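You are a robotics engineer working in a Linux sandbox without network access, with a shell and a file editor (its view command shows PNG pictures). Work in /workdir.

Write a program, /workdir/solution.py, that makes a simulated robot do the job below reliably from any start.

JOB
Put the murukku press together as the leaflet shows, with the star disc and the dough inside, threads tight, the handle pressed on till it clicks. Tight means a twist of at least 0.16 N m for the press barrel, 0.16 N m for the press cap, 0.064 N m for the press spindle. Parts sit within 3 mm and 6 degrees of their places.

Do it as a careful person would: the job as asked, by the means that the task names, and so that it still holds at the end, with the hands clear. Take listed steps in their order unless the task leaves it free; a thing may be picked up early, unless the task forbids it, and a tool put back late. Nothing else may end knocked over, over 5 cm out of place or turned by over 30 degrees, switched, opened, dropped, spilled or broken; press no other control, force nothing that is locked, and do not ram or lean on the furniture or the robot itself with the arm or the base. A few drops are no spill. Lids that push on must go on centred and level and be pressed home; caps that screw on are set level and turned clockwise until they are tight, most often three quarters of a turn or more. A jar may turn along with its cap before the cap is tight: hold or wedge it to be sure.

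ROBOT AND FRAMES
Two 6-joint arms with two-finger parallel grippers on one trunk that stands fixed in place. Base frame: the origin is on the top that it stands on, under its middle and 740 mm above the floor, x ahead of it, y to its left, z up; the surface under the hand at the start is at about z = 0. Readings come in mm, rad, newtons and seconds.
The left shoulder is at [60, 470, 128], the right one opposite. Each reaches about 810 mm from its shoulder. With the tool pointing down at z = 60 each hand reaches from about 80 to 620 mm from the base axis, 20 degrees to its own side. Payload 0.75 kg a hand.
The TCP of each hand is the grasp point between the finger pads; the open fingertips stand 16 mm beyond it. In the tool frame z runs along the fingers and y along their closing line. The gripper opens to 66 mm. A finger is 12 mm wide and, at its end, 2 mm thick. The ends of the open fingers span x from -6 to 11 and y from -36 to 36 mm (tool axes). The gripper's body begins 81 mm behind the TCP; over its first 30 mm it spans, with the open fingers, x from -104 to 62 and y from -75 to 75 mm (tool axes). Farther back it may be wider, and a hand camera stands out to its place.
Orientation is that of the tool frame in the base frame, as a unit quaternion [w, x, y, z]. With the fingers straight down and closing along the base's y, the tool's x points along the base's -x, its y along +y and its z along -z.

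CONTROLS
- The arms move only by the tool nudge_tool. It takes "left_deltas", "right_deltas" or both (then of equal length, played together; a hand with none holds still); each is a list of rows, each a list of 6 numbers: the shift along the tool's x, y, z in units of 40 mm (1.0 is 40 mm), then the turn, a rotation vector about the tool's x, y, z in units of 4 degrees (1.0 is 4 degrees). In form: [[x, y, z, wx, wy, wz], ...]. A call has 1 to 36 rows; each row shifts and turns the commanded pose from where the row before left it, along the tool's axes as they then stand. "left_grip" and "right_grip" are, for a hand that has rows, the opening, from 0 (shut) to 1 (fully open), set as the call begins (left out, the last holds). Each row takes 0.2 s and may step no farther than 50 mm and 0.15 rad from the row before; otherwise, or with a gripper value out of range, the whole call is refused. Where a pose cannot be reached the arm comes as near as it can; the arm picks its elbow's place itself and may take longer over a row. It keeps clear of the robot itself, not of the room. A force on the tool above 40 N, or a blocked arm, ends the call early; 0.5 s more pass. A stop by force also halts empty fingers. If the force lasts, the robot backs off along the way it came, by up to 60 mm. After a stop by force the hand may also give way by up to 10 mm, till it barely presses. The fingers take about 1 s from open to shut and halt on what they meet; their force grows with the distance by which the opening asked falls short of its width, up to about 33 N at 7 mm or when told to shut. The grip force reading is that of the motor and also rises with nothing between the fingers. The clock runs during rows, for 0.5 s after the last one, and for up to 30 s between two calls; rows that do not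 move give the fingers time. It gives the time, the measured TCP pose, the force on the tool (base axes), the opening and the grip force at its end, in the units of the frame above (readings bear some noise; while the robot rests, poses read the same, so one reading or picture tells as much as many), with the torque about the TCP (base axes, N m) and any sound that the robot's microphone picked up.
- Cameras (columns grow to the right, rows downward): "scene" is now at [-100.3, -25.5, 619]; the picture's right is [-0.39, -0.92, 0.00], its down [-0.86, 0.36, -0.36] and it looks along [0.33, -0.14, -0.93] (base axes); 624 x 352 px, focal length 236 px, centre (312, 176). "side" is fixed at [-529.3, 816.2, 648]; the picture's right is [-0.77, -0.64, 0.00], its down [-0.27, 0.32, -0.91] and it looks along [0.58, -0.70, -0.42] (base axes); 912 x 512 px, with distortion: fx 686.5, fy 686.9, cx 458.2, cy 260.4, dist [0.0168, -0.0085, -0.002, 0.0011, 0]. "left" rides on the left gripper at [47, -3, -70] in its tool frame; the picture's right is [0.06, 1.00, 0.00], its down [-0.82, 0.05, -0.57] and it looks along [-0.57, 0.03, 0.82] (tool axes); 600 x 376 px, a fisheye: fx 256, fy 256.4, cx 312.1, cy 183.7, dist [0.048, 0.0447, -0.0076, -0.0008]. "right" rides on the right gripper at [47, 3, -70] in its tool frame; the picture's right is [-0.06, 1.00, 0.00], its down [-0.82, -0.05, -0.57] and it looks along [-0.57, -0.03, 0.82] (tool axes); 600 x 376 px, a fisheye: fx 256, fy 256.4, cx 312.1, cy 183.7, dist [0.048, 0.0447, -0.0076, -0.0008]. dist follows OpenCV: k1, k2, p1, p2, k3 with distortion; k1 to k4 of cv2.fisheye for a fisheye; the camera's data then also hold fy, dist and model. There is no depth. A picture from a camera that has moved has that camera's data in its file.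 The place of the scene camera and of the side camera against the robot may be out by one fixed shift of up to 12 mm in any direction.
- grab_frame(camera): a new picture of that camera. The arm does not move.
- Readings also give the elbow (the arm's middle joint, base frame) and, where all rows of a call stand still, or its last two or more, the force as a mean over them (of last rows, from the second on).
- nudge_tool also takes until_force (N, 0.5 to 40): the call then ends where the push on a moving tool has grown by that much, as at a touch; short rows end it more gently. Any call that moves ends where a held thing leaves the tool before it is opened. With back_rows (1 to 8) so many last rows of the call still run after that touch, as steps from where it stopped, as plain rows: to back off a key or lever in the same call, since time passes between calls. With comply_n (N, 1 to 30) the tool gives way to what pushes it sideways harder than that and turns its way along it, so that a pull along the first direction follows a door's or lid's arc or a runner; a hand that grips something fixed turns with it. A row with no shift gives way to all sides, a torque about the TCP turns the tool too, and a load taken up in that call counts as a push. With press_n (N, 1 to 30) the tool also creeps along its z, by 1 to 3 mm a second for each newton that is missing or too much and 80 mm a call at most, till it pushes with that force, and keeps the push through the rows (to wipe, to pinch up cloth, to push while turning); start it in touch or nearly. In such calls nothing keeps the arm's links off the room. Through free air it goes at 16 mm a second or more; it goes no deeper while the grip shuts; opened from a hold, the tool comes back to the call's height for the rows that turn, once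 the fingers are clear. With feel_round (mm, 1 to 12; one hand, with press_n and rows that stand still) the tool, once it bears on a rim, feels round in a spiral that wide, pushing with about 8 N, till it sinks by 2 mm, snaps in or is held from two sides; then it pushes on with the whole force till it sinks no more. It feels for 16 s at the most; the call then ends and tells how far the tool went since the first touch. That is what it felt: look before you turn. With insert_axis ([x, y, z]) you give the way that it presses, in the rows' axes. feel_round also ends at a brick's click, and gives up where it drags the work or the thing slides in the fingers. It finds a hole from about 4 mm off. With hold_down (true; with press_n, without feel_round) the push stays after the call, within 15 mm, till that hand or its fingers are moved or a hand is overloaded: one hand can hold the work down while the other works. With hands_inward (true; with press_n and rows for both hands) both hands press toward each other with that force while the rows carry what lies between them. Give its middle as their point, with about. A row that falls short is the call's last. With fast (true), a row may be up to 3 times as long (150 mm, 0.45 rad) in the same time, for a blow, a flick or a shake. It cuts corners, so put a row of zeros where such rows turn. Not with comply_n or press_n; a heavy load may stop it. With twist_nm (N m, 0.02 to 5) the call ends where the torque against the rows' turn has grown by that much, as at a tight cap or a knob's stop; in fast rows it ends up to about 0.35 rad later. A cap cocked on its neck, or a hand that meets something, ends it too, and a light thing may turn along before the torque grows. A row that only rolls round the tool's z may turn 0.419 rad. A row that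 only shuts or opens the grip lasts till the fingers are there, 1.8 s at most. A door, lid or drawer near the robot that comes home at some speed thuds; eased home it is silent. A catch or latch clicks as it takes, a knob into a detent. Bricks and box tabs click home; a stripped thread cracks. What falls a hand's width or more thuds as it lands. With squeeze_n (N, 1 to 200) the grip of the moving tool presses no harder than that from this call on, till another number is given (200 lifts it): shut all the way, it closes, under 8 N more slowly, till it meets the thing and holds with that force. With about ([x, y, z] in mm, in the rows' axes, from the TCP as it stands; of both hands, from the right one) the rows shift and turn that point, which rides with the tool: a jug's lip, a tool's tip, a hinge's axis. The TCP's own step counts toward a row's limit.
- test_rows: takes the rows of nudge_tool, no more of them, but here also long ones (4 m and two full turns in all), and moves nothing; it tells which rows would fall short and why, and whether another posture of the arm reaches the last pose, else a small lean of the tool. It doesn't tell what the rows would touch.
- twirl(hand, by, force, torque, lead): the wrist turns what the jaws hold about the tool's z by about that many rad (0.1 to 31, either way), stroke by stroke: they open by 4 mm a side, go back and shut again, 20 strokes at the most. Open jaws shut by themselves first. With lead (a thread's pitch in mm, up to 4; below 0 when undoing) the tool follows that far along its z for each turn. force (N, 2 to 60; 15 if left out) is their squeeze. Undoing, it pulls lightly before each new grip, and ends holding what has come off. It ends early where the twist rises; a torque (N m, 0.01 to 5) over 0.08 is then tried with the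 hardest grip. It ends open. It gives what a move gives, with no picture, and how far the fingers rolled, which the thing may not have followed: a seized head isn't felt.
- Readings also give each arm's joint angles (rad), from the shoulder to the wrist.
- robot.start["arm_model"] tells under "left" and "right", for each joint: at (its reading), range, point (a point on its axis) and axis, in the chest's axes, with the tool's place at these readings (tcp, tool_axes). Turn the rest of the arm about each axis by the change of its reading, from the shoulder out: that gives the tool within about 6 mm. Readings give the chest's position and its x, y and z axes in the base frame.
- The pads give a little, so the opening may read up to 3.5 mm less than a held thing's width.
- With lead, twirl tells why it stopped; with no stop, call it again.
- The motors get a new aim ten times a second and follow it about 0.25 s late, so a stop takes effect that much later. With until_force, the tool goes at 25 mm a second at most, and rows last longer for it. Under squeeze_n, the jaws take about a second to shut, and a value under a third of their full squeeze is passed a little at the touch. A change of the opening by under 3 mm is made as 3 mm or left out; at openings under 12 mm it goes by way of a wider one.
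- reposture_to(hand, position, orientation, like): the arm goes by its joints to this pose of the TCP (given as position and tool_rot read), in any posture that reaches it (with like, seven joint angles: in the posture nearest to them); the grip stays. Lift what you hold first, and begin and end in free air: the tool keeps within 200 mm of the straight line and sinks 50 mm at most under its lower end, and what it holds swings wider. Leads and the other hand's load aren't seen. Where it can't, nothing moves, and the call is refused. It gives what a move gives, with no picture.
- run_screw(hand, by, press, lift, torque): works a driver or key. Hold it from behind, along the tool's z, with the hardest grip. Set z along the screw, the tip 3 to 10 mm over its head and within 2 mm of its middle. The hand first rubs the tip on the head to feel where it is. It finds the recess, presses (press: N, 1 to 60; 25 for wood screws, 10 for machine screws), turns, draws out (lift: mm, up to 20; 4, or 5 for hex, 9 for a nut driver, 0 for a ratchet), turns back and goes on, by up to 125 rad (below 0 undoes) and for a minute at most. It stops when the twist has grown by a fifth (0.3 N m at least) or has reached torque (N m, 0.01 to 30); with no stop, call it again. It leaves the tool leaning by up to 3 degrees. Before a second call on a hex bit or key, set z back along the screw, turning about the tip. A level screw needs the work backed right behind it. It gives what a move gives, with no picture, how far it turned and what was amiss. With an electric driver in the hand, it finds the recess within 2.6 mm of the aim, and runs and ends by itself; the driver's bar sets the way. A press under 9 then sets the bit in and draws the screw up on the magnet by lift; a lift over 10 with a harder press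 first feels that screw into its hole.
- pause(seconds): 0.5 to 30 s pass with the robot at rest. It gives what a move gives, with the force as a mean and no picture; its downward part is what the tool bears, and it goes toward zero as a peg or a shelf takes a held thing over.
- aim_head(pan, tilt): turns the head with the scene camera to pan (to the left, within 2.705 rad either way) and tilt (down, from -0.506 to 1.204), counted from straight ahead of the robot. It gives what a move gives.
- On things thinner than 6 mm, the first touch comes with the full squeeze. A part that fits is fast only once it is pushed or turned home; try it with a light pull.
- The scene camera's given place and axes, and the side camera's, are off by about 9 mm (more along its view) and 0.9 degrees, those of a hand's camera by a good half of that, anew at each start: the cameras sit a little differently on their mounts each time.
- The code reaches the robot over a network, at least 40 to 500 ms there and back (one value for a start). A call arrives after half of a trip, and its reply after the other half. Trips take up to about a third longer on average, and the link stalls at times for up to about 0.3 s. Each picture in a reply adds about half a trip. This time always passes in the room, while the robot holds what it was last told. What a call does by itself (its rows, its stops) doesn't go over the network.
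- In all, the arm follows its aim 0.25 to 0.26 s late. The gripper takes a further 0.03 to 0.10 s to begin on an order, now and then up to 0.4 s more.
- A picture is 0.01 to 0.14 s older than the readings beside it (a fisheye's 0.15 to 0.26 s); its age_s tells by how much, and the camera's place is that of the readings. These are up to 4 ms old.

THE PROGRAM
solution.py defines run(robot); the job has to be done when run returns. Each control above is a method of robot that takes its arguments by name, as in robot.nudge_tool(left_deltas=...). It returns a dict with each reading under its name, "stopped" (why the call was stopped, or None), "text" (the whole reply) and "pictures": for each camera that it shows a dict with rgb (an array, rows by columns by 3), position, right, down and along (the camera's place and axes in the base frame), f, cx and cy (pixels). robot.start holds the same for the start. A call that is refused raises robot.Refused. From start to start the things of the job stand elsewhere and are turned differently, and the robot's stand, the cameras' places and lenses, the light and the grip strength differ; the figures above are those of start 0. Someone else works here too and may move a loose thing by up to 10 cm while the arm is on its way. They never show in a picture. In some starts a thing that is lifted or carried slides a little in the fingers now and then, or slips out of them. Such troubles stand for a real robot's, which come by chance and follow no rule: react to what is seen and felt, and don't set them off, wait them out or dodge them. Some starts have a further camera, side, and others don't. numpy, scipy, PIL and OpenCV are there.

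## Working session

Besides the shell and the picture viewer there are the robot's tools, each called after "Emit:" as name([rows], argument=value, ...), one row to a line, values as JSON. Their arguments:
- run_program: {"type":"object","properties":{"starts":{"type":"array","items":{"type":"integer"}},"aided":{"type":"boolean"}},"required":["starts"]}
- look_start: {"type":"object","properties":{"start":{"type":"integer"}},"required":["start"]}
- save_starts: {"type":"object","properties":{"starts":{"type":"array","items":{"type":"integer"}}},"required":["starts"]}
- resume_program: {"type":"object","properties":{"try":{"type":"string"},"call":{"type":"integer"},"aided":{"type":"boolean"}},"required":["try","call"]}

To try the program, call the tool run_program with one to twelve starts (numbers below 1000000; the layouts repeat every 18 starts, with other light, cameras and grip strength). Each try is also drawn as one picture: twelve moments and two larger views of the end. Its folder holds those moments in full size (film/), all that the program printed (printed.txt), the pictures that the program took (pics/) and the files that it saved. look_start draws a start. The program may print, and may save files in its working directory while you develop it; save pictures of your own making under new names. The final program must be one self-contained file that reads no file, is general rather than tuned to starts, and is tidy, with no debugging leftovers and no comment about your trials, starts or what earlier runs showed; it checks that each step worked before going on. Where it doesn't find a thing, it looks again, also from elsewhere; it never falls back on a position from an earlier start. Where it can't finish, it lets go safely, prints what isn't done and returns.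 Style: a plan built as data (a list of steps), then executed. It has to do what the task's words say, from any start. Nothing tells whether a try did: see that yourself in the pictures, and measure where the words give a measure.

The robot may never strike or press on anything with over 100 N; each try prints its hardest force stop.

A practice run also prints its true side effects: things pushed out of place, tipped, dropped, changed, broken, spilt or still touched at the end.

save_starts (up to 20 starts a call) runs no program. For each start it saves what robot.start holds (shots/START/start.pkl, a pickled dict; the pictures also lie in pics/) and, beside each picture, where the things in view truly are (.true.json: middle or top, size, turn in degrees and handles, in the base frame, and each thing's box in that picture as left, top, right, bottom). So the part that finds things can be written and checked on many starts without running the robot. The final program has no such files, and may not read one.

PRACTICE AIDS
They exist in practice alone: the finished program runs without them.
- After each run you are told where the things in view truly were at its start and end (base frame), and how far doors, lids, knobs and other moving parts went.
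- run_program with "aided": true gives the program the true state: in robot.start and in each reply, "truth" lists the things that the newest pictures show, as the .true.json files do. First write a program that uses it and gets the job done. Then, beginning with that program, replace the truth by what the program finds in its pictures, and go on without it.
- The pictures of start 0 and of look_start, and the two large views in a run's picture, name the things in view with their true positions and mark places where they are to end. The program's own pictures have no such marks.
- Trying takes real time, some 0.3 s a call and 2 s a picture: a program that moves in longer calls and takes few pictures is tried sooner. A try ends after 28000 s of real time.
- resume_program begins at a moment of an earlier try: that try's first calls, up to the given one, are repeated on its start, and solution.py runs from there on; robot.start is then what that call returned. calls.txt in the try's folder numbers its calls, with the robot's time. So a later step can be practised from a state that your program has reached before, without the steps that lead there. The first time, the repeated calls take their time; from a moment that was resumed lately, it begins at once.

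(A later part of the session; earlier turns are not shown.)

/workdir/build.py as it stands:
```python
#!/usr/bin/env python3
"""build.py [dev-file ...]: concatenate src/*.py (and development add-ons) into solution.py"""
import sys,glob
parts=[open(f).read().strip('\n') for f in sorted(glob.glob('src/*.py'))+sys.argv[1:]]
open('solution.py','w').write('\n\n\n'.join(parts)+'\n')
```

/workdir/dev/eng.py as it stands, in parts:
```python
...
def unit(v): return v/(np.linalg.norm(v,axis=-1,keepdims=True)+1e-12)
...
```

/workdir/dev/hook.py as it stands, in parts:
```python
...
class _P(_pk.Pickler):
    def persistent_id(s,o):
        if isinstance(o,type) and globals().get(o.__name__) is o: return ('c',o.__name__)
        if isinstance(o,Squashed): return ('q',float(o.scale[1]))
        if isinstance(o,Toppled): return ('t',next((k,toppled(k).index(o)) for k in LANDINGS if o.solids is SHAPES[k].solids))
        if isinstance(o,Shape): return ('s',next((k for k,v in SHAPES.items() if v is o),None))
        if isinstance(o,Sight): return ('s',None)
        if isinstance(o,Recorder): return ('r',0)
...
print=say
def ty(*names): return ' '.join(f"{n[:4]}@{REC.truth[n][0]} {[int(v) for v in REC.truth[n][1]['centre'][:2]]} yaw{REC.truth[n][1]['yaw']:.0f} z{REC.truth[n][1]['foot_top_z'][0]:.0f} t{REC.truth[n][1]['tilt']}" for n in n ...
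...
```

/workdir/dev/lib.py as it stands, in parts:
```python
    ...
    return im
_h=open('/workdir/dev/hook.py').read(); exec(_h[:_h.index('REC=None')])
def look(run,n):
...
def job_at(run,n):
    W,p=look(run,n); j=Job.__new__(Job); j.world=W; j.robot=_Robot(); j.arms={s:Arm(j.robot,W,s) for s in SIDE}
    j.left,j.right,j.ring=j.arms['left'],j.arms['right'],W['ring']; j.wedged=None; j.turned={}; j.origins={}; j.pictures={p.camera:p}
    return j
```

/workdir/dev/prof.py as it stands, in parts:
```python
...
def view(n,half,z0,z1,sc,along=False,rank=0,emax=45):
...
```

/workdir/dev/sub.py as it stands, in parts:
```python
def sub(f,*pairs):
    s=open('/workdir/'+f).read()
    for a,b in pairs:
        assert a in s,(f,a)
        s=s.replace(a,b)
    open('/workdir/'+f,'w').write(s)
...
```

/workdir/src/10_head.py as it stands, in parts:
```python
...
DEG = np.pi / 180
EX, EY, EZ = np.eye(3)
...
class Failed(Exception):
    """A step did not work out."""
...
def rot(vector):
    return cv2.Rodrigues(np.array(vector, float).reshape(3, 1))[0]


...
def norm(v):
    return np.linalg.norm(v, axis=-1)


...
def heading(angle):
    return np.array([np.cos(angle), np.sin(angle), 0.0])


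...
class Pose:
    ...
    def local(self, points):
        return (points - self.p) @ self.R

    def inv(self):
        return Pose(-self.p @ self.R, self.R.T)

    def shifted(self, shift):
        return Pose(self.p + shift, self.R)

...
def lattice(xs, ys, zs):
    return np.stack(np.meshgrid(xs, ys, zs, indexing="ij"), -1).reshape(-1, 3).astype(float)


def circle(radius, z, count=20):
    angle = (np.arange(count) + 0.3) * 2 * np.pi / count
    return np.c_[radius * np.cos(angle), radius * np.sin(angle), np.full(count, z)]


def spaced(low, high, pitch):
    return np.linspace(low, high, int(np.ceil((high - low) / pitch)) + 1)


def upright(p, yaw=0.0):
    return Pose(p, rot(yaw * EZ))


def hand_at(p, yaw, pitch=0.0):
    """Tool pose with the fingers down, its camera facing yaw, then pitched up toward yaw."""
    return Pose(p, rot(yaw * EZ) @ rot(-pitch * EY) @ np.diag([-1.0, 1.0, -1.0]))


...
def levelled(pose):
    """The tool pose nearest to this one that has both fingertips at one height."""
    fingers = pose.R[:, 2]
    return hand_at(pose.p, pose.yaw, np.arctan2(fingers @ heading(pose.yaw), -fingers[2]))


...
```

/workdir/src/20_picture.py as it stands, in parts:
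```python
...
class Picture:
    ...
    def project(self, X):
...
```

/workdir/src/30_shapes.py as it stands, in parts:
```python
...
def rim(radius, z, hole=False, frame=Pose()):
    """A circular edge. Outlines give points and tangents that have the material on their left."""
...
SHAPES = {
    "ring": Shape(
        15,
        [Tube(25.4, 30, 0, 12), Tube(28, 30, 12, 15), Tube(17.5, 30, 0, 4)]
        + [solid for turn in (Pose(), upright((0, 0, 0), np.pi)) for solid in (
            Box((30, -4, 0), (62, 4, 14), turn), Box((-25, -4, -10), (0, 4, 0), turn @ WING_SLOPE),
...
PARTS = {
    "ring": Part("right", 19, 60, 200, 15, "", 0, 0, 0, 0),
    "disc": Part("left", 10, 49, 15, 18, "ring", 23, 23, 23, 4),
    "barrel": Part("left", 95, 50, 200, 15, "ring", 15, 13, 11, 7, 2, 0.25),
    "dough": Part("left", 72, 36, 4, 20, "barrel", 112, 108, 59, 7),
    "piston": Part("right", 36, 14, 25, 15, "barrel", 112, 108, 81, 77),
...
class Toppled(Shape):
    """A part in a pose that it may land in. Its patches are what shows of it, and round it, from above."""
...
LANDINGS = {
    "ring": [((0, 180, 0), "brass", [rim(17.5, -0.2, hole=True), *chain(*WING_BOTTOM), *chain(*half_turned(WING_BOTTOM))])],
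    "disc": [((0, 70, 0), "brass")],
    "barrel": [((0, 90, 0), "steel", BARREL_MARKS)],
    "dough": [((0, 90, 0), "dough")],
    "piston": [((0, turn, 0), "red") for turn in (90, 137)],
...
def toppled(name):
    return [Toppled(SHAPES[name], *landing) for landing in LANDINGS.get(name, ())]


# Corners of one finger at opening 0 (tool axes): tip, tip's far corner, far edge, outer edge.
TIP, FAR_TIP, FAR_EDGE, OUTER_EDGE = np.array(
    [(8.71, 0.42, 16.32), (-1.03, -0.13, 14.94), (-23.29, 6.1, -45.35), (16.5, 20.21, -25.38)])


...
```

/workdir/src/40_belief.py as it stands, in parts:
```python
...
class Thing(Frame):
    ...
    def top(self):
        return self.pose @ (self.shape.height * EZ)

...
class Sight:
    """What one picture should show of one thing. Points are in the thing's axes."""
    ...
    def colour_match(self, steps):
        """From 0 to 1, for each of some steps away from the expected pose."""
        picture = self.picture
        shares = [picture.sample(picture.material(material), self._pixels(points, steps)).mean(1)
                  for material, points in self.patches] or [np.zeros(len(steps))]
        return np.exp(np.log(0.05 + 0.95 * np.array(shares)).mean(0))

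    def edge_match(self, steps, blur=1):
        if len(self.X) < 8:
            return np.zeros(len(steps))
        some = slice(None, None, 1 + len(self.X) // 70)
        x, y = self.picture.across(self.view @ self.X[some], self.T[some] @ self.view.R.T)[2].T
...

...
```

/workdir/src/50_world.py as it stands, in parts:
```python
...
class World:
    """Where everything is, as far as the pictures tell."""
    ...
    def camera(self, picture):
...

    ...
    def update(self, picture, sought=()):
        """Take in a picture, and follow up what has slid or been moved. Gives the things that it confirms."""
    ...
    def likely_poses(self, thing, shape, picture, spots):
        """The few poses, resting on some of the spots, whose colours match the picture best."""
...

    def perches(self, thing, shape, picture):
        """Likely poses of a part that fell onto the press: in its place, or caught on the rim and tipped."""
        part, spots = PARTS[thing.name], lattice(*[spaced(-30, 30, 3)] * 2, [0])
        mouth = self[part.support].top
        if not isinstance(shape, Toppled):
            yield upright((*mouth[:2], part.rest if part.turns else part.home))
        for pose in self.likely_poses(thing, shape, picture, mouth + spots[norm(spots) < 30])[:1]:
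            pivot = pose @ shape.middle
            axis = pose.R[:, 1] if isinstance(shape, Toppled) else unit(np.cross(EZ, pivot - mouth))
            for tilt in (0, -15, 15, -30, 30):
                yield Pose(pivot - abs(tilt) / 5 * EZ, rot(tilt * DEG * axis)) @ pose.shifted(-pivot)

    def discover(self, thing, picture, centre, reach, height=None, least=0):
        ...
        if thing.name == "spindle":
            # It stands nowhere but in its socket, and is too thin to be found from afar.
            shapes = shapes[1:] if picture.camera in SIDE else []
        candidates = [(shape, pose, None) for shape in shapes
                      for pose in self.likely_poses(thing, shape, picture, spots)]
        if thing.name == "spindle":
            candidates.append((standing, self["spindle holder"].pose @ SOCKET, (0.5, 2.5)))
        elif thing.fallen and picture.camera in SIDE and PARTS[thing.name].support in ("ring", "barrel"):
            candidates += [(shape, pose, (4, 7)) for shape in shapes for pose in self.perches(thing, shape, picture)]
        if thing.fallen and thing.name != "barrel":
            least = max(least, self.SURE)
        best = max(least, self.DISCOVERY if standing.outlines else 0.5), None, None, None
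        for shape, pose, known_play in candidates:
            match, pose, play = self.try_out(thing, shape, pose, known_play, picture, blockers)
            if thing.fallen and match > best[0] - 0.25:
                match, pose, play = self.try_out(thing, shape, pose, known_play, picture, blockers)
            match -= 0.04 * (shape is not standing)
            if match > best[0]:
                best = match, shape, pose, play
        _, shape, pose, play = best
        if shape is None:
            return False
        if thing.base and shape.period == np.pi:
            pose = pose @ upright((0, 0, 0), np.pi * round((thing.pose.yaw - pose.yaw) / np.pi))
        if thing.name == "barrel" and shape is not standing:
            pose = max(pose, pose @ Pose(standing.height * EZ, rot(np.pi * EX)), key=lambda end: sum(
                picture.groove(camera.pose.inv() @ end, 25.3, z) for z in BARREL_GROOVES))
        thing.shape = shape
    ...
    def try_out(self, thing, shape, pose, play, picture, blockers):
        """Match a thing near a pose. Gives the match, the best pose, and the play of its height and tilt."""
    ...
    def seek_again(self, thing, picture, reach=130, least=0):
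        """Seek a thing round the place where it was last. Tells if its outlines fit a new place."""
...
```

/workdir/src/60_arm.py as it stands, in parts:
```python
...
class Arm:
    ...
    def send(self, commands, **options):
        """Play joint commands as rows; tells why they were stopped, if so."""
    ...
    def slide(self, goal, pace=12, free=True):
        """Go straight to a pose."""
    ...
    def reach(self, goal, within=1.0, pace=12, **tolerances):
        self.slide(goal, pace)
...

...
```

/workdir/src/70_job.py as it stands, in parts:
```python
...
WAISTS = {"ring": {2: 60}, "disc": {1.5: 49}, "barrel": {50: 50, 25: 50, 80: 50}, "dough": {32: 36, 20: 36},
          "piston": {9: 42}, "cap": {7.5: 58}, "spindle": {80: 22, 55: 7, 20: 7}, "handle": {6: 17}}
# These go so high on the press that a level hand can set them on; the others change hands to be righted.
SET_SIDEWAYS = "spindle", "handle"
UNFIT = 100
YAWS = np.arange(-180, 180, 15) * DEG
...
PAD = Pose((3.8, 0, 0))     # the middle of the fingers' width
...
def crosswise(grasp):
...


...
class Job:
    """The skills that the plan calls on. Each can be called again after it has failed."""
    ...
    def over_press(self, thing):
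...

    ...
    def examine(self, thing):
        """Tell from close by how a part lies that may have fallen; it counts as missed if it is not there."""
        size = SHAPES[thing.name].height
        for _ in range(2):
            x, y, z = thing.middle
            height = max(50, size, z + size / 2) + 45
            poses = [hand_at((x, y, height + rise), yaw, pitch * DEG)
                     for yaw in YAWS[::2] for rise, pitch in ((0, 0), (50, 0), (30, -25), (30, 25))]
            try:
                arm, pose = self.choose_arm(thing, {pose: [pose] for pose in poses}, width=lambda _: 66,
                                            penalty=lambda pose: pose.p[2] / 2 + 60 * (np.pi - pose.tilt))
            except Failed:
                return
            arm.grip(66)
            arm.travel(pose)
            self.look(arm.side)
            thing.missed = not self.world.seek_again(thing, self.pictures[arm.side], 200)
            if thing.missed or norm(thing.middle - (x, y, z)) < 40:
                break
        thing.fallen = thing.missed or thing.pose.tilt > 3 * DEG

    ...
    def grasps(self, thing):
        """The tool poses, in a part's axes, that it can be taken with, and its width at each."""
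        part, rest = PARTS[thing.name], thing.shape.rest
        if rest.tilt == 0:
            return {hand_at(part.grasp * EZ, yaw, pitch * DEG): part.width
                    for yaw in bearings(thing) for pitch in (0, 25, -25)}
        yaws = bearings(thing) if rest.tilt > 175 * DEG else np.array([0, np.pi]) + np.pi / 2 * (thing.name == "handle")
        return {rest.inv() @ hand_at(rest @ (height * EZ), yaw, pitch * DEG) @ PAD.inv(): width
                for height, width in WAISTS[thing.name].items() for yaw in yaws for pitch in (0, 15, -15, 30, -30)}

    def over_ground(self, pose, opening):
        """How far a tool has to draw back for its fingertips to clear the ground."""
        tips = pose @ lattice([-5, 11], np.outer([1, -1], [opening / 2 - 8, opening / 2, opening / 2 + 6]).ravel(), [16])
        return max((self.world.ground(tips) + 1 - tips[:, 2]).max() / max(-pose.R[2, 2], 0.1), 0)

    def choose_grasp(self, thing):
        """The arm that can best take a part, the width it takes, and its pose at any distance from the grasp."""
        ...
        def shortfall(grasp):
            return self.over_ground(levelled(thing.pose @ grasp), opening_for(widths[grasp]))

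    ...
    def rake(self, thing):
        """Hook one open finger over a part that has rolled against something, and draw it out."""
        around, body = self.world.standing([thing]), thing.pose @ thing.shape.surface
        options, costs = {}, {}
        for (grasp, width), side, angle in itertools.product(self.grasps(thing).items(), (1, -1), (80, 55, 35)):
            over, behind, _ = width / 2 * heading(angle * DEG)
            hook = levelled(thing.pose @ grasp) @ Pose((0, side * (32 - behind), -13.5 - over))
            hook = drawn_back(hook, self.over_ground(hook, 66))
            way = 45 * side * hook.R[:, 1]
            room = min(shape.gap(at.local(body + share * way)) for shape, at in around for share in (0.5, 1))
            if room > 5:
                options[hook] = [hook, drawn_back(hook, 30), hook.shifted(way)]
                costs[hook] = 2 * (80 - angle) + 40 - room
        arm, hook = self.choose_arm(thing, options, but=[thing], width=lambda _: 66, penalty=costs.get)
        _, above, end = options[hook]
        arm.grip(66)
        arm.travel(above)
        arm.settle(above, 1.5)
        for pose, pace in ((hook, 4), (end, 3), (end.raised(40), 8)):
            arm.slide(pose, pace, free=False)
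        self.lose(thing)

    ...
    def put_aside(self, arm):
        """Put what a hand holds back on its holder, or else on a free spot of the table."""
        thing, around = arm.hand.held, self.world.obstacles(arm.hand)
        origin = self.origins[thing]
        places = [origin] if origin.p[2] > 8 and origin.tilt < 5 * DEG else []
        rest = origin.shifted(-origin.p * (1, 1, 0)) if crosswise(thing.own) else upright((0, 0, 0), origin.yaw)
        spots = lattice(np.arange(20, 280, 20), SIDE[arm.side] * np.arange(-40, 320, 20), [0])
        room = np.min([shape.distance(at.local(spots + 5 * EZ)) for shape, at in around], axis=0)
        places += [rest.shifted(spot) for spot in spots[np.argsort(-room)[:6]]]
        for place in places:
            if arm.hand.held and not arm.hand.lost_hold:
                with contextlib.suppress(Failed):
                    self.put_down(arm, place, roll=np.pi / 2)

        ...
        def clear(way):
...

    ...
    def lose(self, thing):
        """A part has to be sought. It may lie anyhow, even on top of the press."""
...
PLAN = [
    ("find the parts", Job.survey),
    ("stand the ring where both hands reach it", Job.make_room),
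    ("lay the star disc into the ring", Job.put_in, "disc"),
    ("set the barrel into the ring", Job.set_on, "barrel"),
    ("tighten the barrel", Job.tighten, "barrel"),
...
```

View /workdir/v/a.png

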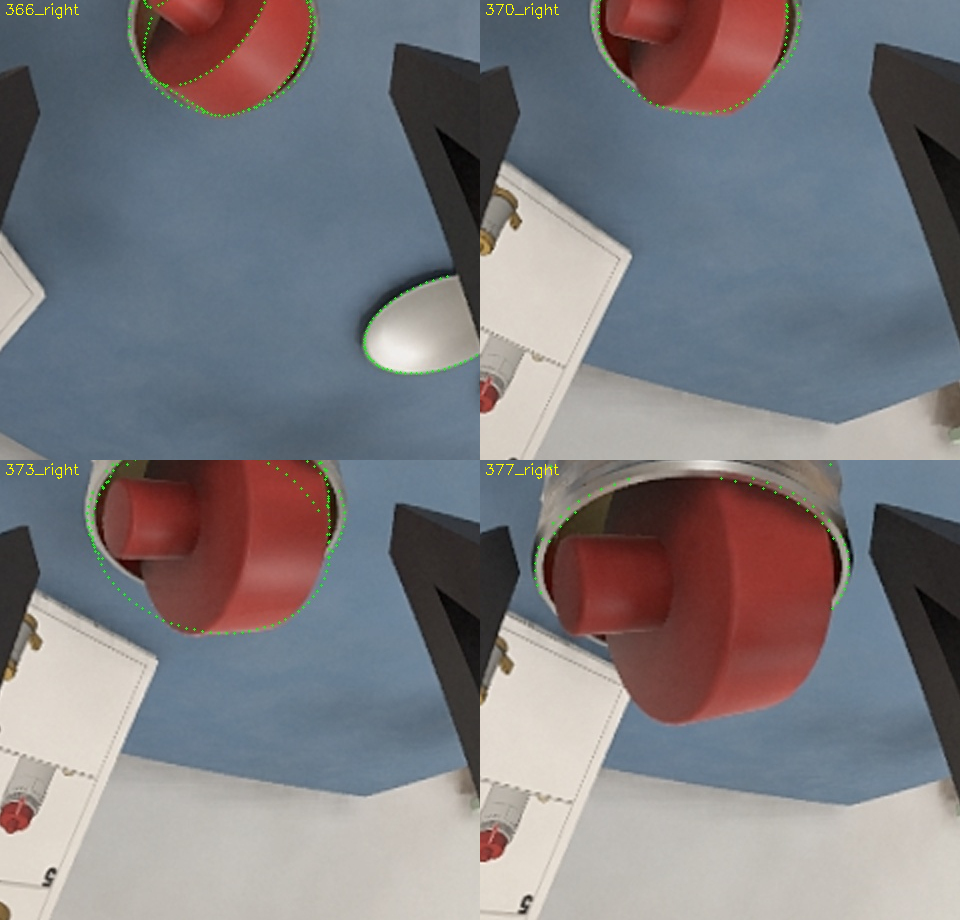

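```bash
cd /workdir && cp -r src src_v8 && cat dev/sub.py && cat > /tmp/e.py <<'E'
import sys; sys.path.insert(0,'dev')
from sub import *
sub('src/30_shapes.py',('''    return [Toppled(SHAPES[name], *landing) for landing in LANDINGS.get(name, ())]
''','''    return [Toppled(SHAPES[name], *landing) for landing in LANDINGS.get(name, ())]


# The piston can also stick on edge in the barrel's mouth.
ON_EDGE = Toppled(SHAPES["piston"], (0, 62, 0), "red")
IN_MOUTH = Pose((-9.8, 0, -3.5), ON_EDGE.rest.R)
'''))
sub('src/50_world.py',('''    def perches(self, thing, shape, picture):
        """Likely poses of a part that fell onto the press: in its place, or caught on the rim and tipped."""
        part, spots = PARTS[thing.name], lattice(*[spaced(-30, 30, 3)] * 2, [0])
        mouth = self[part.support].top
        if not isinstance(shape, Toppled):
            yield upright((*mouth[:2], part.rest if part.turns else part.home))
        for pose in self.likely_poses(thing, shape, picture, mouth + spots[norm(spots) < 30])[:1]:
            pivot = pose @ shape.middle
            axis = pose.R[:, 1] if isinstance(shape, Toppled) else unit(np.cross(EZ, pivot - mouth))
            for tilt in (0, -15, 15, -30, 30):
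                yield Pose(pivot - abs(tilt) / 5 * EZ, rot(tilt * DEG * axis)) @ pose.shifted(-pivot)
''','''    def perches(self, thing, shapes, picture):
        """Likely shapes and poses of a part that fell onto the press: in its place, or caught on the rim."""
        part, spots = PARTS[thing.name], lattice(*[spaced(-30, 30, 3)] * 2, [0])
        mouth = self[part.support].top
        yield shapes[0], upright((*mouth[:2], part.rest if part.turns else part.home))
        if thing.name == "piston":
            for yaw in np.arange(0, 360, 20) * DEG:
                yield ON_EDGE, upright(mouth, yaw) @ IN_MOUTH
        for shape in shapes:
            for pose in self.likely_poses(thing, shape, picture, mouth + spots[norm(spots) < 30])[:1]:
                pivot = pose @ shape.middle
                axis = pose.R[:, 1] if isinstance(shape, Toppled) else unit(np.cross(EZ, pivot - mouth))
                for tilt in (0, -15, 15, -30, 30):
                    yield shape, Pose(pivot - abs(tilt) / 5 * EZ, rot(tilt * DEG * axis)) @ pose.shifted(-pivot)
'''),('''[(shape, pose, (4, 7)) for shape in shapes for pose in self.perches(thing, shape, picture)]''',
'''[(shape, pose, (4, 7)) for shape, pose in self.perches(thing, shapes, picture)]'''))
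sub('src/70_job.py',('''        if rest.tilt == 0:
''','''        if rest.tilt == 0 or thing.shape is ON_EDGE:
'''))
sub('dev/hook.py',("        if isinstance(o,Toppled): return","        if o is ON_EDGE: return ('c','ON_EDGE')\n        if isinstance(o,Toppled): return"))
E
python3 /tmp/e.py
cat > /tmp/t.py <<'E'
exec(open('/workdir/dev/lib.py').read())
import re
for run in ('046_start55','049_start59','049_start60','049_start79'):
    L=open(f'runs/{run}/calls.log').read()
    for m in list(re.finditer(r'>>> @(\d+) examine piston.*\| (pist\S+ \[.*?\] yaw\S+ z\S+ t\S+)',L))[:4]:
        n=int(m[1]); j=job_at(run,n); W=j.world; p=list(j.pictures.values())[0]; t=W['piston']
        t0=time.time(); W.update(p); ok=W.seek_again(t,p,200)
        ax=t.pose.R[:,2]
        o=f"{run} {n} {ok} {t.shape is ON_EDGE} mid {W['ring'].pose.local(t.middle)} tilt {t.pose.tilt/DEG:.0f} dir {np.arctan2(ax[1],ax[0])/DEG:.0f} | {m[2]} {time.time()-t0:.1f}s"
        j.make_way=lambda a:None
        try:
            arm,w,g=j.choose_grasp(t); G=g(0); o+=f" {arm.side} w{w} {G.p} tilt {180-G.tilt/DEG:.0f} own {180-(t.pose.inv()@G).tilt/DEG:.0f}"
        except Failed as e: o+=str(e)
        print(o)
E
OMP_NUM_THREADS=1 python3 /tmp/t.py
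```

```text
def sub(f,*pairs):
    s=open('/workdir/'+f).read()
    for a,b in pairs:
        assert a in s,(f,a)
        s=s.replace(a,b)
    open('/workdir/'+f,'w').write(s)
def cut(f,a,b,new):
    s=open('/workdir/'+f).read(); i=s.index(a); j=s.index(b,i) if b else len(s)
    open('/workdir/'+f,'w').write(s[:i]+new+s[j:])
046_start55 484 True False mid [  0.2  -0.2 102.9] tilt 166 dir 177 | pist@484 [112, -14] yaw-135 z80 t70 3.2s right w42 [117.8 -11.9 107.7] tilt 35 own 149
046_start55 490 True False mid [ -3.5  -1.7 122.3] tilt 15 dir -56 | pist@490 [112, -14] yaw-135 z80 t70 3.0s right w14 [118.7 -17.1 142.7] tilt 15 own 0
046_start55 514 True False mid [ -2.4   0.1 110.1] tilt 172 dir 145 | pist@514 [121, -8] yaw-142 z80 t71 3.0s right w42 [125.8  -4.1 117.9] tilt 11 own 165
046_start55 533 True False mid [ -4.1   1.2 120.6] tilt 13 dir -98 | pist@533 [130, 0] yaw-131 z80 t68 2.8s right w14 [129.4  -3.3 141.2] tilt 13 own 0
049_start59 366 True False mid [ -2.7   2.  109.3] tilt 172 dir 143 | pist@366 [168, -18] yaw178 z80 t71 2.8s right w42 [170.2 -12.8 116.9] tilt 12 own 165
049_start59 389 True False mid [ -2.3   1.6 107.7] tilt 174 dir 137 | pist@389 [168, -18] yaw178 z80 t71 2.8s right w42 [170.4 -12.3 115.5] tilt 13 own 166
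049_start59 394 True True mid [ -4.7  -2.2 112.5] tilt 71 dir -79 | pist@394 [168, -18] yaw178 z80 t71 2.7sneither hand can get at the piston
049_start59 422 True False mid [ -2.3   0.7 108.9] tilt 174 dir 140 | pist@422 [168, -17] yaw178 z80 t71 2.9s right w42 [171.5 -13.1 116.5] tilt 11 own 166
049_start60 314 True True mid [ -7.3  -1.7 110.3] tilt 68 dir 106 | pist@314 [73, 33] yaw-50 z85 t65 2.7s left w14 [ 69.   50.1 118.4] tilt 43 own 25
049_start60 319 True False mid [  2.9   0.5 110.6] tilt 163 dir -84 | pist@319 [73, 33] yaw-50 z85 t65 2.9s right w42 [ 77.4  26.8 117. ] tilt 1 own 164
049_start60 340 True False mid [  0.8  -0.6 107.6] tilt 173 dir 123 | pist@340 [73, 32] yaw-51 z85 t64 3.0s right w42 [ 77.8  26.1 115.3] tilt 15 own 165
049_start60 345 True False mid [  1.6  -0.2 108. ] tilt 163 dir -96 | pist@345 [73, 32] yaw-51 z85 t64 3.1s right w42 [ 77.5  28.2 114.4] tilt 2 own 165
049_start79 291 True False mid [ -1.5   0.2 107.6] tilt 176 dir 33 | pist@291 [125, -39] yaw-147 z86 t53 3.0s right w42 [123.9 -34.3 115.5] tilt 13 own 166
049_start79 296 True False mid [ -4.6   2.2 120.9] tilt 30 dir -82 | pist@296 [125, -39] yaw-147 z86 t53 2.7s right w14 [127.2 -51.1 139.2] tilt 30 own 1
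049_start79 319 True False mid [ -3.5   2.2 121.5] tilt 30 dir -94 | pist@319 [118, -35] yaw-152 z85 t57 2.8s right w14 [118.1 -46.  139.8] tilt 30 own 0
049_start79 324 True False mid [ -4.    2.2 121.1] tilt 29 dir -92 | pist@324 [118, -35] yaw-152 z85 t57 2.8s right w14 [118.6 -46.  139.6] tilt 29 own 3
```

```bash
cd /workdir && cat > /tmp/t.py <<'E'
exec(open('/workdir/dev/lib.py').read())
import re
_to=World.try_out; R=[]
def to(self,thing,shape,pose,play,picture,blockers):
    r=_to(self,thing,shape,pose,play,picture,blockers)
    s=Sight(thing,picture,self.camera(picture),blockers,shape,r[1]); z=np.zeros((1,6))
    R.append((r[0],round(shape.rest.tilt/DEG),round(r[1].tilt/DEG),s.colour_match(z)[0],s.edge_match(z)[0],s.coverage,len(s.X),s)); return r
World.try_out=to
ims=[]
for run in ('046_start55','049_start59','049_start60','049_start79'):
    L=open(f'runs/{run}/calls.log').read()
    for m in list(re.finditer(r'>>> @(\d+) examine piston.*\| (pist\S+ \[.*?\] yaw\S+ z\S+ t\S+)',L))[:2]:
        n=int(m[1]); j=job_at(run,n); W=j.world; p=list(j.pictures.values())[0]; t=W['piston']
        W.update(p); R.clear(); ok=W.seek_again(t,p,200)
        print(run,n,m[2])
        best={}
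        for r in sorted(R,key=lambda r:-r[0]): best.setdefault(r[1],r)
        for r in best.values(): print('   m%.2f rest%d tilt%d col%.2f edge%.2f cov%.2f n%d'%r[:7])
        for r in (list(best.values())[0],best[62]):
            s=r[7]; sc=3; im=cv2.resize((255*(p.rgb[...,::-1]/255.)**.75).astype(np.uint8),None,fx=sc,fy=sc,interpolation=cv2.INTER_CUBIC)
            for u in p.project(s.view@s.X): cv2.circle(im,tuple(np.round((u+.5)*sc-.5).astype(int)),1,(0,255,0),-1)
            for k,(mm,pp) in enumerate(s.patches):
                for u in p.project(s.view@pp): cv2.circle(im,tuple(np.round((u+.5)*sc-.5).astype(int)),1,(255,255,0) if mm[0]=='~' else (0,255,255),-1)
            c=p.project(s.view@(15*EZ))*sc; ims.append(cv2.getRectSubPix(im,(320,320),tuple(c)))
cv2.imwrite('v/a.png',np.vstack([np.hstack(ims[k:k+4]) for k in range(0,len(ims),4)]))
E
OMP_NUM_THREADS=1 python3 /tmp/t.py
```

```text
046_start55 484 pist@484 [112, -14] yaw-135 z80 t70
   m1.45 rest137 tilt166 col0.92 edge0.66 cov0.65 n55
   m1.43 rest62 tilt62 col0.89 edge0.57 cov0.75 n128
   m1.26 rest90 tilt96 col1.00 edge0.33 cov0.83 n114
   m1.16 rest0 tilt19 col0.97 edge0.32 cov0.73 n125
046_start55 490 pist@490 [112, -14] yaw-135 z80 t70
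   m1.68 rest62 tilt64 col0.96 edge0.72 cov1.00 n133
   m1.67 rest0 tilt24 col0.96 edge0.67 cov1.00 n101
   m1.66 rest137 tilt174 col0.92 edge0.76 cov1.00 n101
   m1.53 rest90 tilt47 col0.97 edge0.57 cov1.00 n131
049_start59 366 pist@366 [168, -18] yaw178 z80 t71
   m1.71 rest137 tilt172 col0.90 edge0.81 cov1.00 n112
   m1.70 rest62 tilt70 col0.99 edge0.69 cov0.98 n147
   m1.66 rest0 tilt30 col0.96 edge0.71 cov1.00 n126
   m1.46 rest90 tilt55 col0.96 edge0.51 cov1.00 n152
049_start59 389 pist@389 [168, -18] yaw178 z80 t71
   m1.73 rest137 tilt174 col0.92 edge0.80 cov1.00 n111
   m1.68 rest62 tilt69 col0.99 edge0.71 cov0.96 n151
   m1.64 rest0 tilt28 col0.96 edge0.68 cov1.00 n114
   m1.47 rest90 tilt63 col0.97 edge0.49 cov1.00 n156
049_start60 314 pist@314 [73, 33] yaw-50 z85 t65
   m1.66 rest62 tilt68 col0.98 edge0.63 cov0.96 n99
   m1.66 rest137 tilt163 col0.92 edge0.73 cov1.00 n112
   m1.53 rest0 tilt31 col0.82 edge0.70 cov1.00 n114
   m1.51 rest90 tilt48 col0.95 edge0.55 cov1.00 n136
049_start60 319 pist@319 [73, 33] yaw-50 z85 t65
   m1.67 rest137 tilt162 col0.95 edge0.72 cov1.00 n123
   m1.66 rest62 tilt68 col0.97 edge0.70 cov0.98 n110
   m1.52 rest0 tilt20 col0.90 edge0.62 cov0.82 n151
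   m1.51 rest90 tilt49 col0.94 edge0.55 cov1.00 n147
049_start79 291 pist@291 [125, -39] yaw-147 z86 t53
   m1.81 rest137 tilt176 col0.96 edge0.88 cov0.98 n94
   m1.71 rest0 tilt27 col0.99 edge0.73 cov1.00 n124
   m1.70 rest62 tilt54 col1.00 edge0.70 cov0.98 n147
   m1.61 rest90 tilt37 col0.99 edge0.63 cov1.00 n148
049_start79 296 pist@296 [125, -39] yaw-147 z86 t53
   m1.69 rest137 tilt168 col0.96 edge0.73 cov1.00 n118
   m1.66 rest62 tilt52 col1.00 edge0.68 cov0.98 n148
   m1.66 rest0 tilt30 col1.00 edge0.65 cov1.00 n113
   m1.49 rest90 tilt55 col0.95 edge0.50 cov1.00 n152
```

View /workdir/v/a.png

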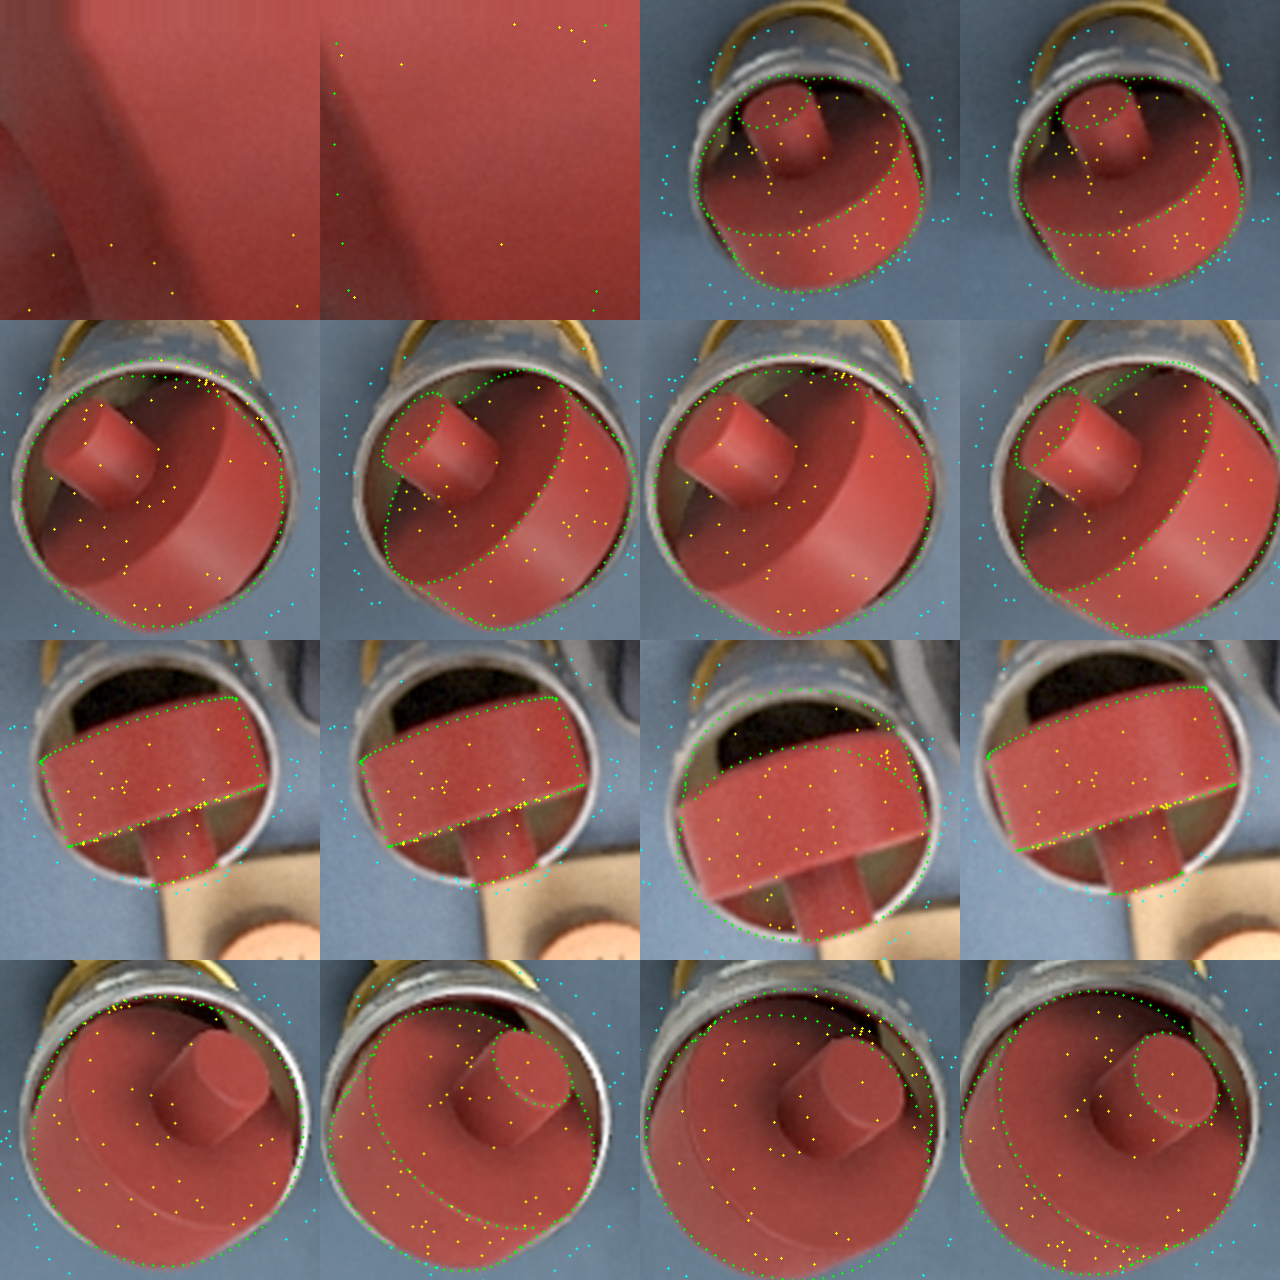

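```bash
cd /workdir && cat > /tmp/e.py <<'E'
import sys; sys.path.insert(0,'dev')
from sub import *
sub('src/50_world.py',('''            match, pose, play = self.try_out(thing, shape, pose, known_play, picture, blockers)
            if thing.fallen and match > best[0] - 0.25:
                match, pose, play = self.try_out(thing, shape, pose, known_play, picture, blockers)
            match -= 0.04 * (shape is not standing)
            if match > best[0]:
                best = match, shape, pose, play
''','''            # In the barrel's mouth, the rim lends its edge to any pose but that on edge.
            favour = 0.15 if shape is ON_EDGE else -0.04 * (shape is not standing)
            match, pose, play = self.try_out(thing, shape, pose, known_play, picture, blockers)
            if thing.fallen and match + favour > best[0] - 0.25:
                match, pose, play = self.try_out(thing, shape, pose, known_play, picture, blockers)
            if match + favour > best[0]:
                best = match + favour, shape, pose, play
'''))
sub('src/70_job.py',('''        if rest.tilt == 0 or thing.shape is ON_EDGE:
''','''        if rest.tilt == 0:
'''),('''        return {rest.inv() @ hand_at(rest @ (height * EZ), yaw, pitch * DEG) @ PAD.inv(): width
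                for height, width in WAISTS[thing.name].items() for yaw in yaws for pitch in (0, 15, -15, 30, -30)}

    def over_ground(self, pose, opening):
        """How far a tool has to draw back for its fingertips to clear the ground."""
        tips = pose @ lattice([-5, 11], np.outer([1, -1], [opening / 2 - 8, opening / 2, opening / 2 + 6]).ravel(), [16])
        return max((self.world.ground(tips) + 1 - tips[:, 2]).max() / max(-pose.R[2, 2], 0.1), 0)
''','''        waists = KNOB if thing.shape is ON_EDGE else WAISTS[thing.name]
        return {rest.inv() @ hand_at(rest @ (height * EZ), yaw, pitch * DEG) @ PAD.inv(): width
                for height, width in waists.items() for yaw in yaws for pitch in (0, 15, -15, 30, -30)}

    def over_ground(self, thing, pose, opening):
        """How far a tool has to draw back for its fingertips to clear what a part lies on."""
        sides = np.outer([1, -1], opening / 2 + np.array([-8, 0, 6])).ravel()
        tips = pose @ lattice([-5, 11], sides, [16])
        ground = self.world["barrel"].top[2] if thing.shape is ON_EDGE else self.world.ground(tips)
        return max((ground + 1 - tips[:, 2]).max() / max(-pose.R[2, 2], 0.1), 0)
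'''),('''self.over_ground(levelled(thing.pose @ grasp), opening_for''','''self.over_ground(thing, levelled(thing.pose @ grasp), opening_for'''),
('self.over_ground(hook, 66)','self.over_ground(thing, hook, 66)'),
('''"handle": {6: 17}}
''','''"handle": {6: 17}}
KNOB = {26: 14}
'''),
('''        places = [origin] if origin.p[2] > 8 and origin.tilt < 5 * DEG else []
        rest = origin.shifted(-origin.p * (1, 1, 0)) if crosswise(thing.own) else upright((0, 0, 0), origin.yaw)
''','''        on_holder = origin.p[2] > 8 and origin.tilt < 5 * DEG and norm(self.ring.pose.local(origin.p)[:2]) > 40
        places = [origin] if on_holder else []
        foot = np.r_[origin.p[:2], (origin @ thing.shape.surface)[:, 2].min()]
        rest = origin.shifted(-foot) if crosswise(thing.own) else upright((0, 0, 0), origin.yaw)
'''))
E
python3 /tmp/e.py
cat > /tmp/t.py <<'E'
exec(open('/workdir/dev/lib.py').read())
import re
_to=World.try_out; R=[]
def to(self,thing,shape,pose,play,picture,blockers):
    r=_to(self,thing,shape,pose,play,picture,blockers); R.append((round(r[0],2),round(shape.rest.tilt/DEG))); return r
World.try_out=to
def bests():
    b={}
    for r in sorted(R,reverse=True): b.setdefault(r[1],float(r[0]))
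    return b
for run in ('046_start55','049_start59','049_start60','049_start79','046_start54','046_start56','046_start57','049_start58'):
    L=open(f'runs/{run}/calls.log').read()
    for m in list(re.finditer(r'>>> @(\d+) examine piston.*\| (pist\S+ \[.*?\] yaw\S+ z\S+ t\S+)',L))[:2]:
        n=int(m[1]); j=job_at(run,n); W=j.world; p=list(j.pictures.values())[0]; t=W['piston']
        t0=time.time(); W.update(p); R.clear(); ok=W.seek_again(t,p,200)
        ax=t.pose.R[:,2]
        o=f"{run} {n} {ok} {bests()} mid {W['ring'].pose.local(t.middle)} tilt {t.pose.tilt/DEG:.0f} | {m[2][-8:]}"
        j.make_way=lambda a:None
        try:
            arm,w,g=j.choose_grasp(t); G=g(0); o+=f" {arm.side} w{w} tip {t.pose.local(G@(3.8,0,16))} tilt {180-G.tilt/DEG:.0f} own {180-(t.pose.inv()@G).tilt/DEG:.0f}"
        except Failed as e: o+=str(e)
        print(o)
for run in ('042_start45','042_start46','042_start47','042_start48','042_start49','042_start50'):
    L=open(f'runs/{run}/calls.log').read()
    for m in list(re.finditer(r'>>> @(\d+) inspect piston',L))[:1]:
        n=int(m[1]); j=job_at(run,n); W=j.world; p=list(j.pictures.values())[0]; t=W['piston']
        W.update(p); j.lose(t); R.clear(); ok=W.seek_again(t,p,200); print(run,'seated',bests())
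E
OMP_NUM_THREADS=1 python3 /tmp/t.py
```

```text
046_start55 484 True {62: 1.43, 137: 1.39, 90: 1.26, 0: 1.16} mid [  5.7   1.2 113. ] tilt 62 |  z80 t70 right w14 tip [ 2.2  0.1 23.9] tilt 15 own 47
046_start55 490 True {62: 1.68, 0: 1.67, 137: 1.66, 90: 1.52} mid [ -6.4  -4.3 117.5] tilt 64 |  z80 t70 right w14 tip [ 3.4 -0.9 20.5] tilt 32 own 32
049_start59 366 True {137: 1.71, 62: 1.7, 0: 1.66, 90: 1.45} mid [ -4.7  -1.7 114. ] tilt 70 |  z80 t71 right w14 tip [ 3.  -1.  24.4] tilt 8 own 62
049_start59 389 True {137: 1.73, 62: 1.68, 0: 1.64, 90: 1.46} mid [ -5.6  -2.2 114.4] tilt 69 |  z80 t71 right w14 tip [ 3.7 -0.7 24. ] tilt 7 own 62
049_start60 314 True {137: 1.66, 62: 1.66, 0: 1.51, 90: 1.45} mid [ -7.3  -1.7 110.3] tilt 68 |  z85 t65neither hand can get at the piston
049_start60 319 True {137: 1.67, 62: 1.66, 0: 1.52, 90: 1.45} mid [ -6.9  -1.8 111.9] tilt 68 |  z85 t65 right w14 tip [ 1.9  0.1 25. ] tilt 6 own 62
049_start79 291 True {137: 1.81, 0: 1.71, 62: 1.7, 90: 1.54} mid [ -1.2   3.8 113.3] tilt 54 |  z86 t53 right w14 tip [ 2.1  0.8 22.6] tilt 22 own 33
049_start79 296 True {137: 1.69, 62: 1.66, 0: 1.66, 90: 1.43} mid [ -2.    4.1 114.5] tilt 52 |  z86 t53 right w14 tip [ 2.9  0.7 21.2] tilt 20 own 32
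046_start54 476 True {137: 1.54, 0: 1.29, 90: 1.13, 62: 0.0} mid [ 25.5   2.2 108.6] tilt 172 |  z112 t0neither hand can get at the piston
046_start54 482 True {0: 1.79, 137: 1.68, 90: 1.32, 62: 0.0} mid [107.6  42.6  13.8] tilt 1 | 51 z0 t0 right w14 tip [ 3.7  0.8 20. ] tilt 0 own 1
046_start56 360 True {137: 1.84, 0: 1.62, 90: 1.61, 62: 1.59} mid [ -9.9  17.5 113.6] tilt 169 |  z112 t0 right w42 tip [ 3.6  2.  24.5] tilt 5 own 165
046_start57 440 True {90: 1.71, 137: 1.35, 0: 1.32, 62: 0.66} mid [  0.8 -73.1  19.8] tilt 90 |  z-9 t90 right w42 tip [16.  0.  9.] tilt 0 own 90
049_start58 343 True {137: 1.83, 62: 1.64, 0: 1.64, 90: 1.47} mid [-19.    8.4 124.5] tilt 53 |  z112 t0 right w14 tip [ 8.5 -0.4 12.4] tilt 21 own 32
049_start58 348 True {137: 1.81, 62: 1.66, 0: 1.63, 90: 1.42} mid [-18.4   9.4 125. ] tilt 51 |  z112 t0 right w14 tip [ 8.5  0.9 12.4] tilt 19 own 32
042_start46 seated {137: 1.77, 0: 1.71, 90: 1.64, 62: 1.6}
042_start47 seated {137: 1.76, 0: 1.73, 62: 1.58, 90: 1.46}
042_start48 seated {137: 1.74, 0: 1.67, 62: 1.59, 90: 1.56}
042_start49 seated {137: 1.71, 0: 1.66, 62: 1.52, 90: 1.51}
042_start50 seated {137: 1.75, 0: 1.69, 62: 1.56, 90: 1.46}
```

```bash
cd /workdir && cat > /tmp/e.py <<'E'
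import sys; sys.path.insert(0,'dev')
from sub import *
sub('src/50_world.py',('''            # In the barrel's mouth, the rim lends its edge to any pose but that on edge.
            favour = 0.15 if shape is ON_EDGE else -0.04 * (shape is not standing)
            match, pose, play = self.try_out(thing, shape, pose, known_play, picture, blockers)
            if thing.fallen and match + favour > best[0] - 0.25:
                match, pose, play = self.try_out(thing, shape, pose, known_play, picture, blockers)
            if match + favour > best[0]:
                best = match + favour, shape, pose, play
''','''            match, pose, play = self.try_out(thing, shape, pose, known_play, picture, blockers)
            if thing.fallen and match > best[0] - 0.25:
                match, pose, play = self.try_out(thing, shape, pose, known_play, picture, blockers)
            match -= 0.04 * (shape is not standing)
            if match > best[0]:
                best = match, shape, pose, play
'''))
sub('src/70_job.py',('''            poses = [hand_at((x, y, height + rise), yaw, pitch * DEG)
                     for yaw in YAWS[::2] for rise, pitch in ((0, 0), (50, 0), (30, -25), (30, 25))]
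''','''            # From above, the barrel's rim would pass for the part's own edge.
            aside = Pose((75, 0, 45) if self.over_press(thing) and z > 80 else (0, 0, 0))
            poses = [hand_at((x, y, height + rise), yaw, pitch * DEG) @ aside
                     for yaw in YAWS[::2] for rise, pitch in ((0, 0), (50, 0), (30, -25), (30, 25))]
'''))
E
python3 /tmp/e.py
cat > dev/d3c.py <<'E'
# practice only: let chosen parts go just over the press, off its axis, to exercise the recovery
DROP3={'piston':[(7,13),(16,24),(7,13),(0,2)],'dough':[(14,22)]}
ATTEMPTS=16
_bring3=Job.bring
def _bring4(self,arm,thing):
    goal=_bring3(self,arm,thing)
    if not DROP3.get(thing.name): return goal
    rng=np.random.default_rng(int(abs(arm.links.read[0])*1e6)); d=rng.uniform(*DROP3[thing.name].pop(0)); a=rng.uniform(0,7); h=rng.uniform(3,14)
    arm.slide(goal(PARTS[thing.name].entry+h)); arm.reach(goal(PARTS[thing.name].entry+h).shifted(d*heading(a)),2)
    arm.hand.held=None; arm.send([arm.command]*4,**{arm.side+'_grip':1.0}); arm.hand.held,arm.hand.held_width=thing,np.inf
    self.robot.grab_frame(camera='scene')
    raise Failed(f'TEST DROP {thing.name} d={d:.0f} h={h:.0f} -> {ty(thing.name,"ring")}')
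Job.bring=_bring4
del PLAN[8:-1]
E
./build.py dev/hook.py dev/d3c.py && python3 -c "import solution"
```

```text
(no output)
```

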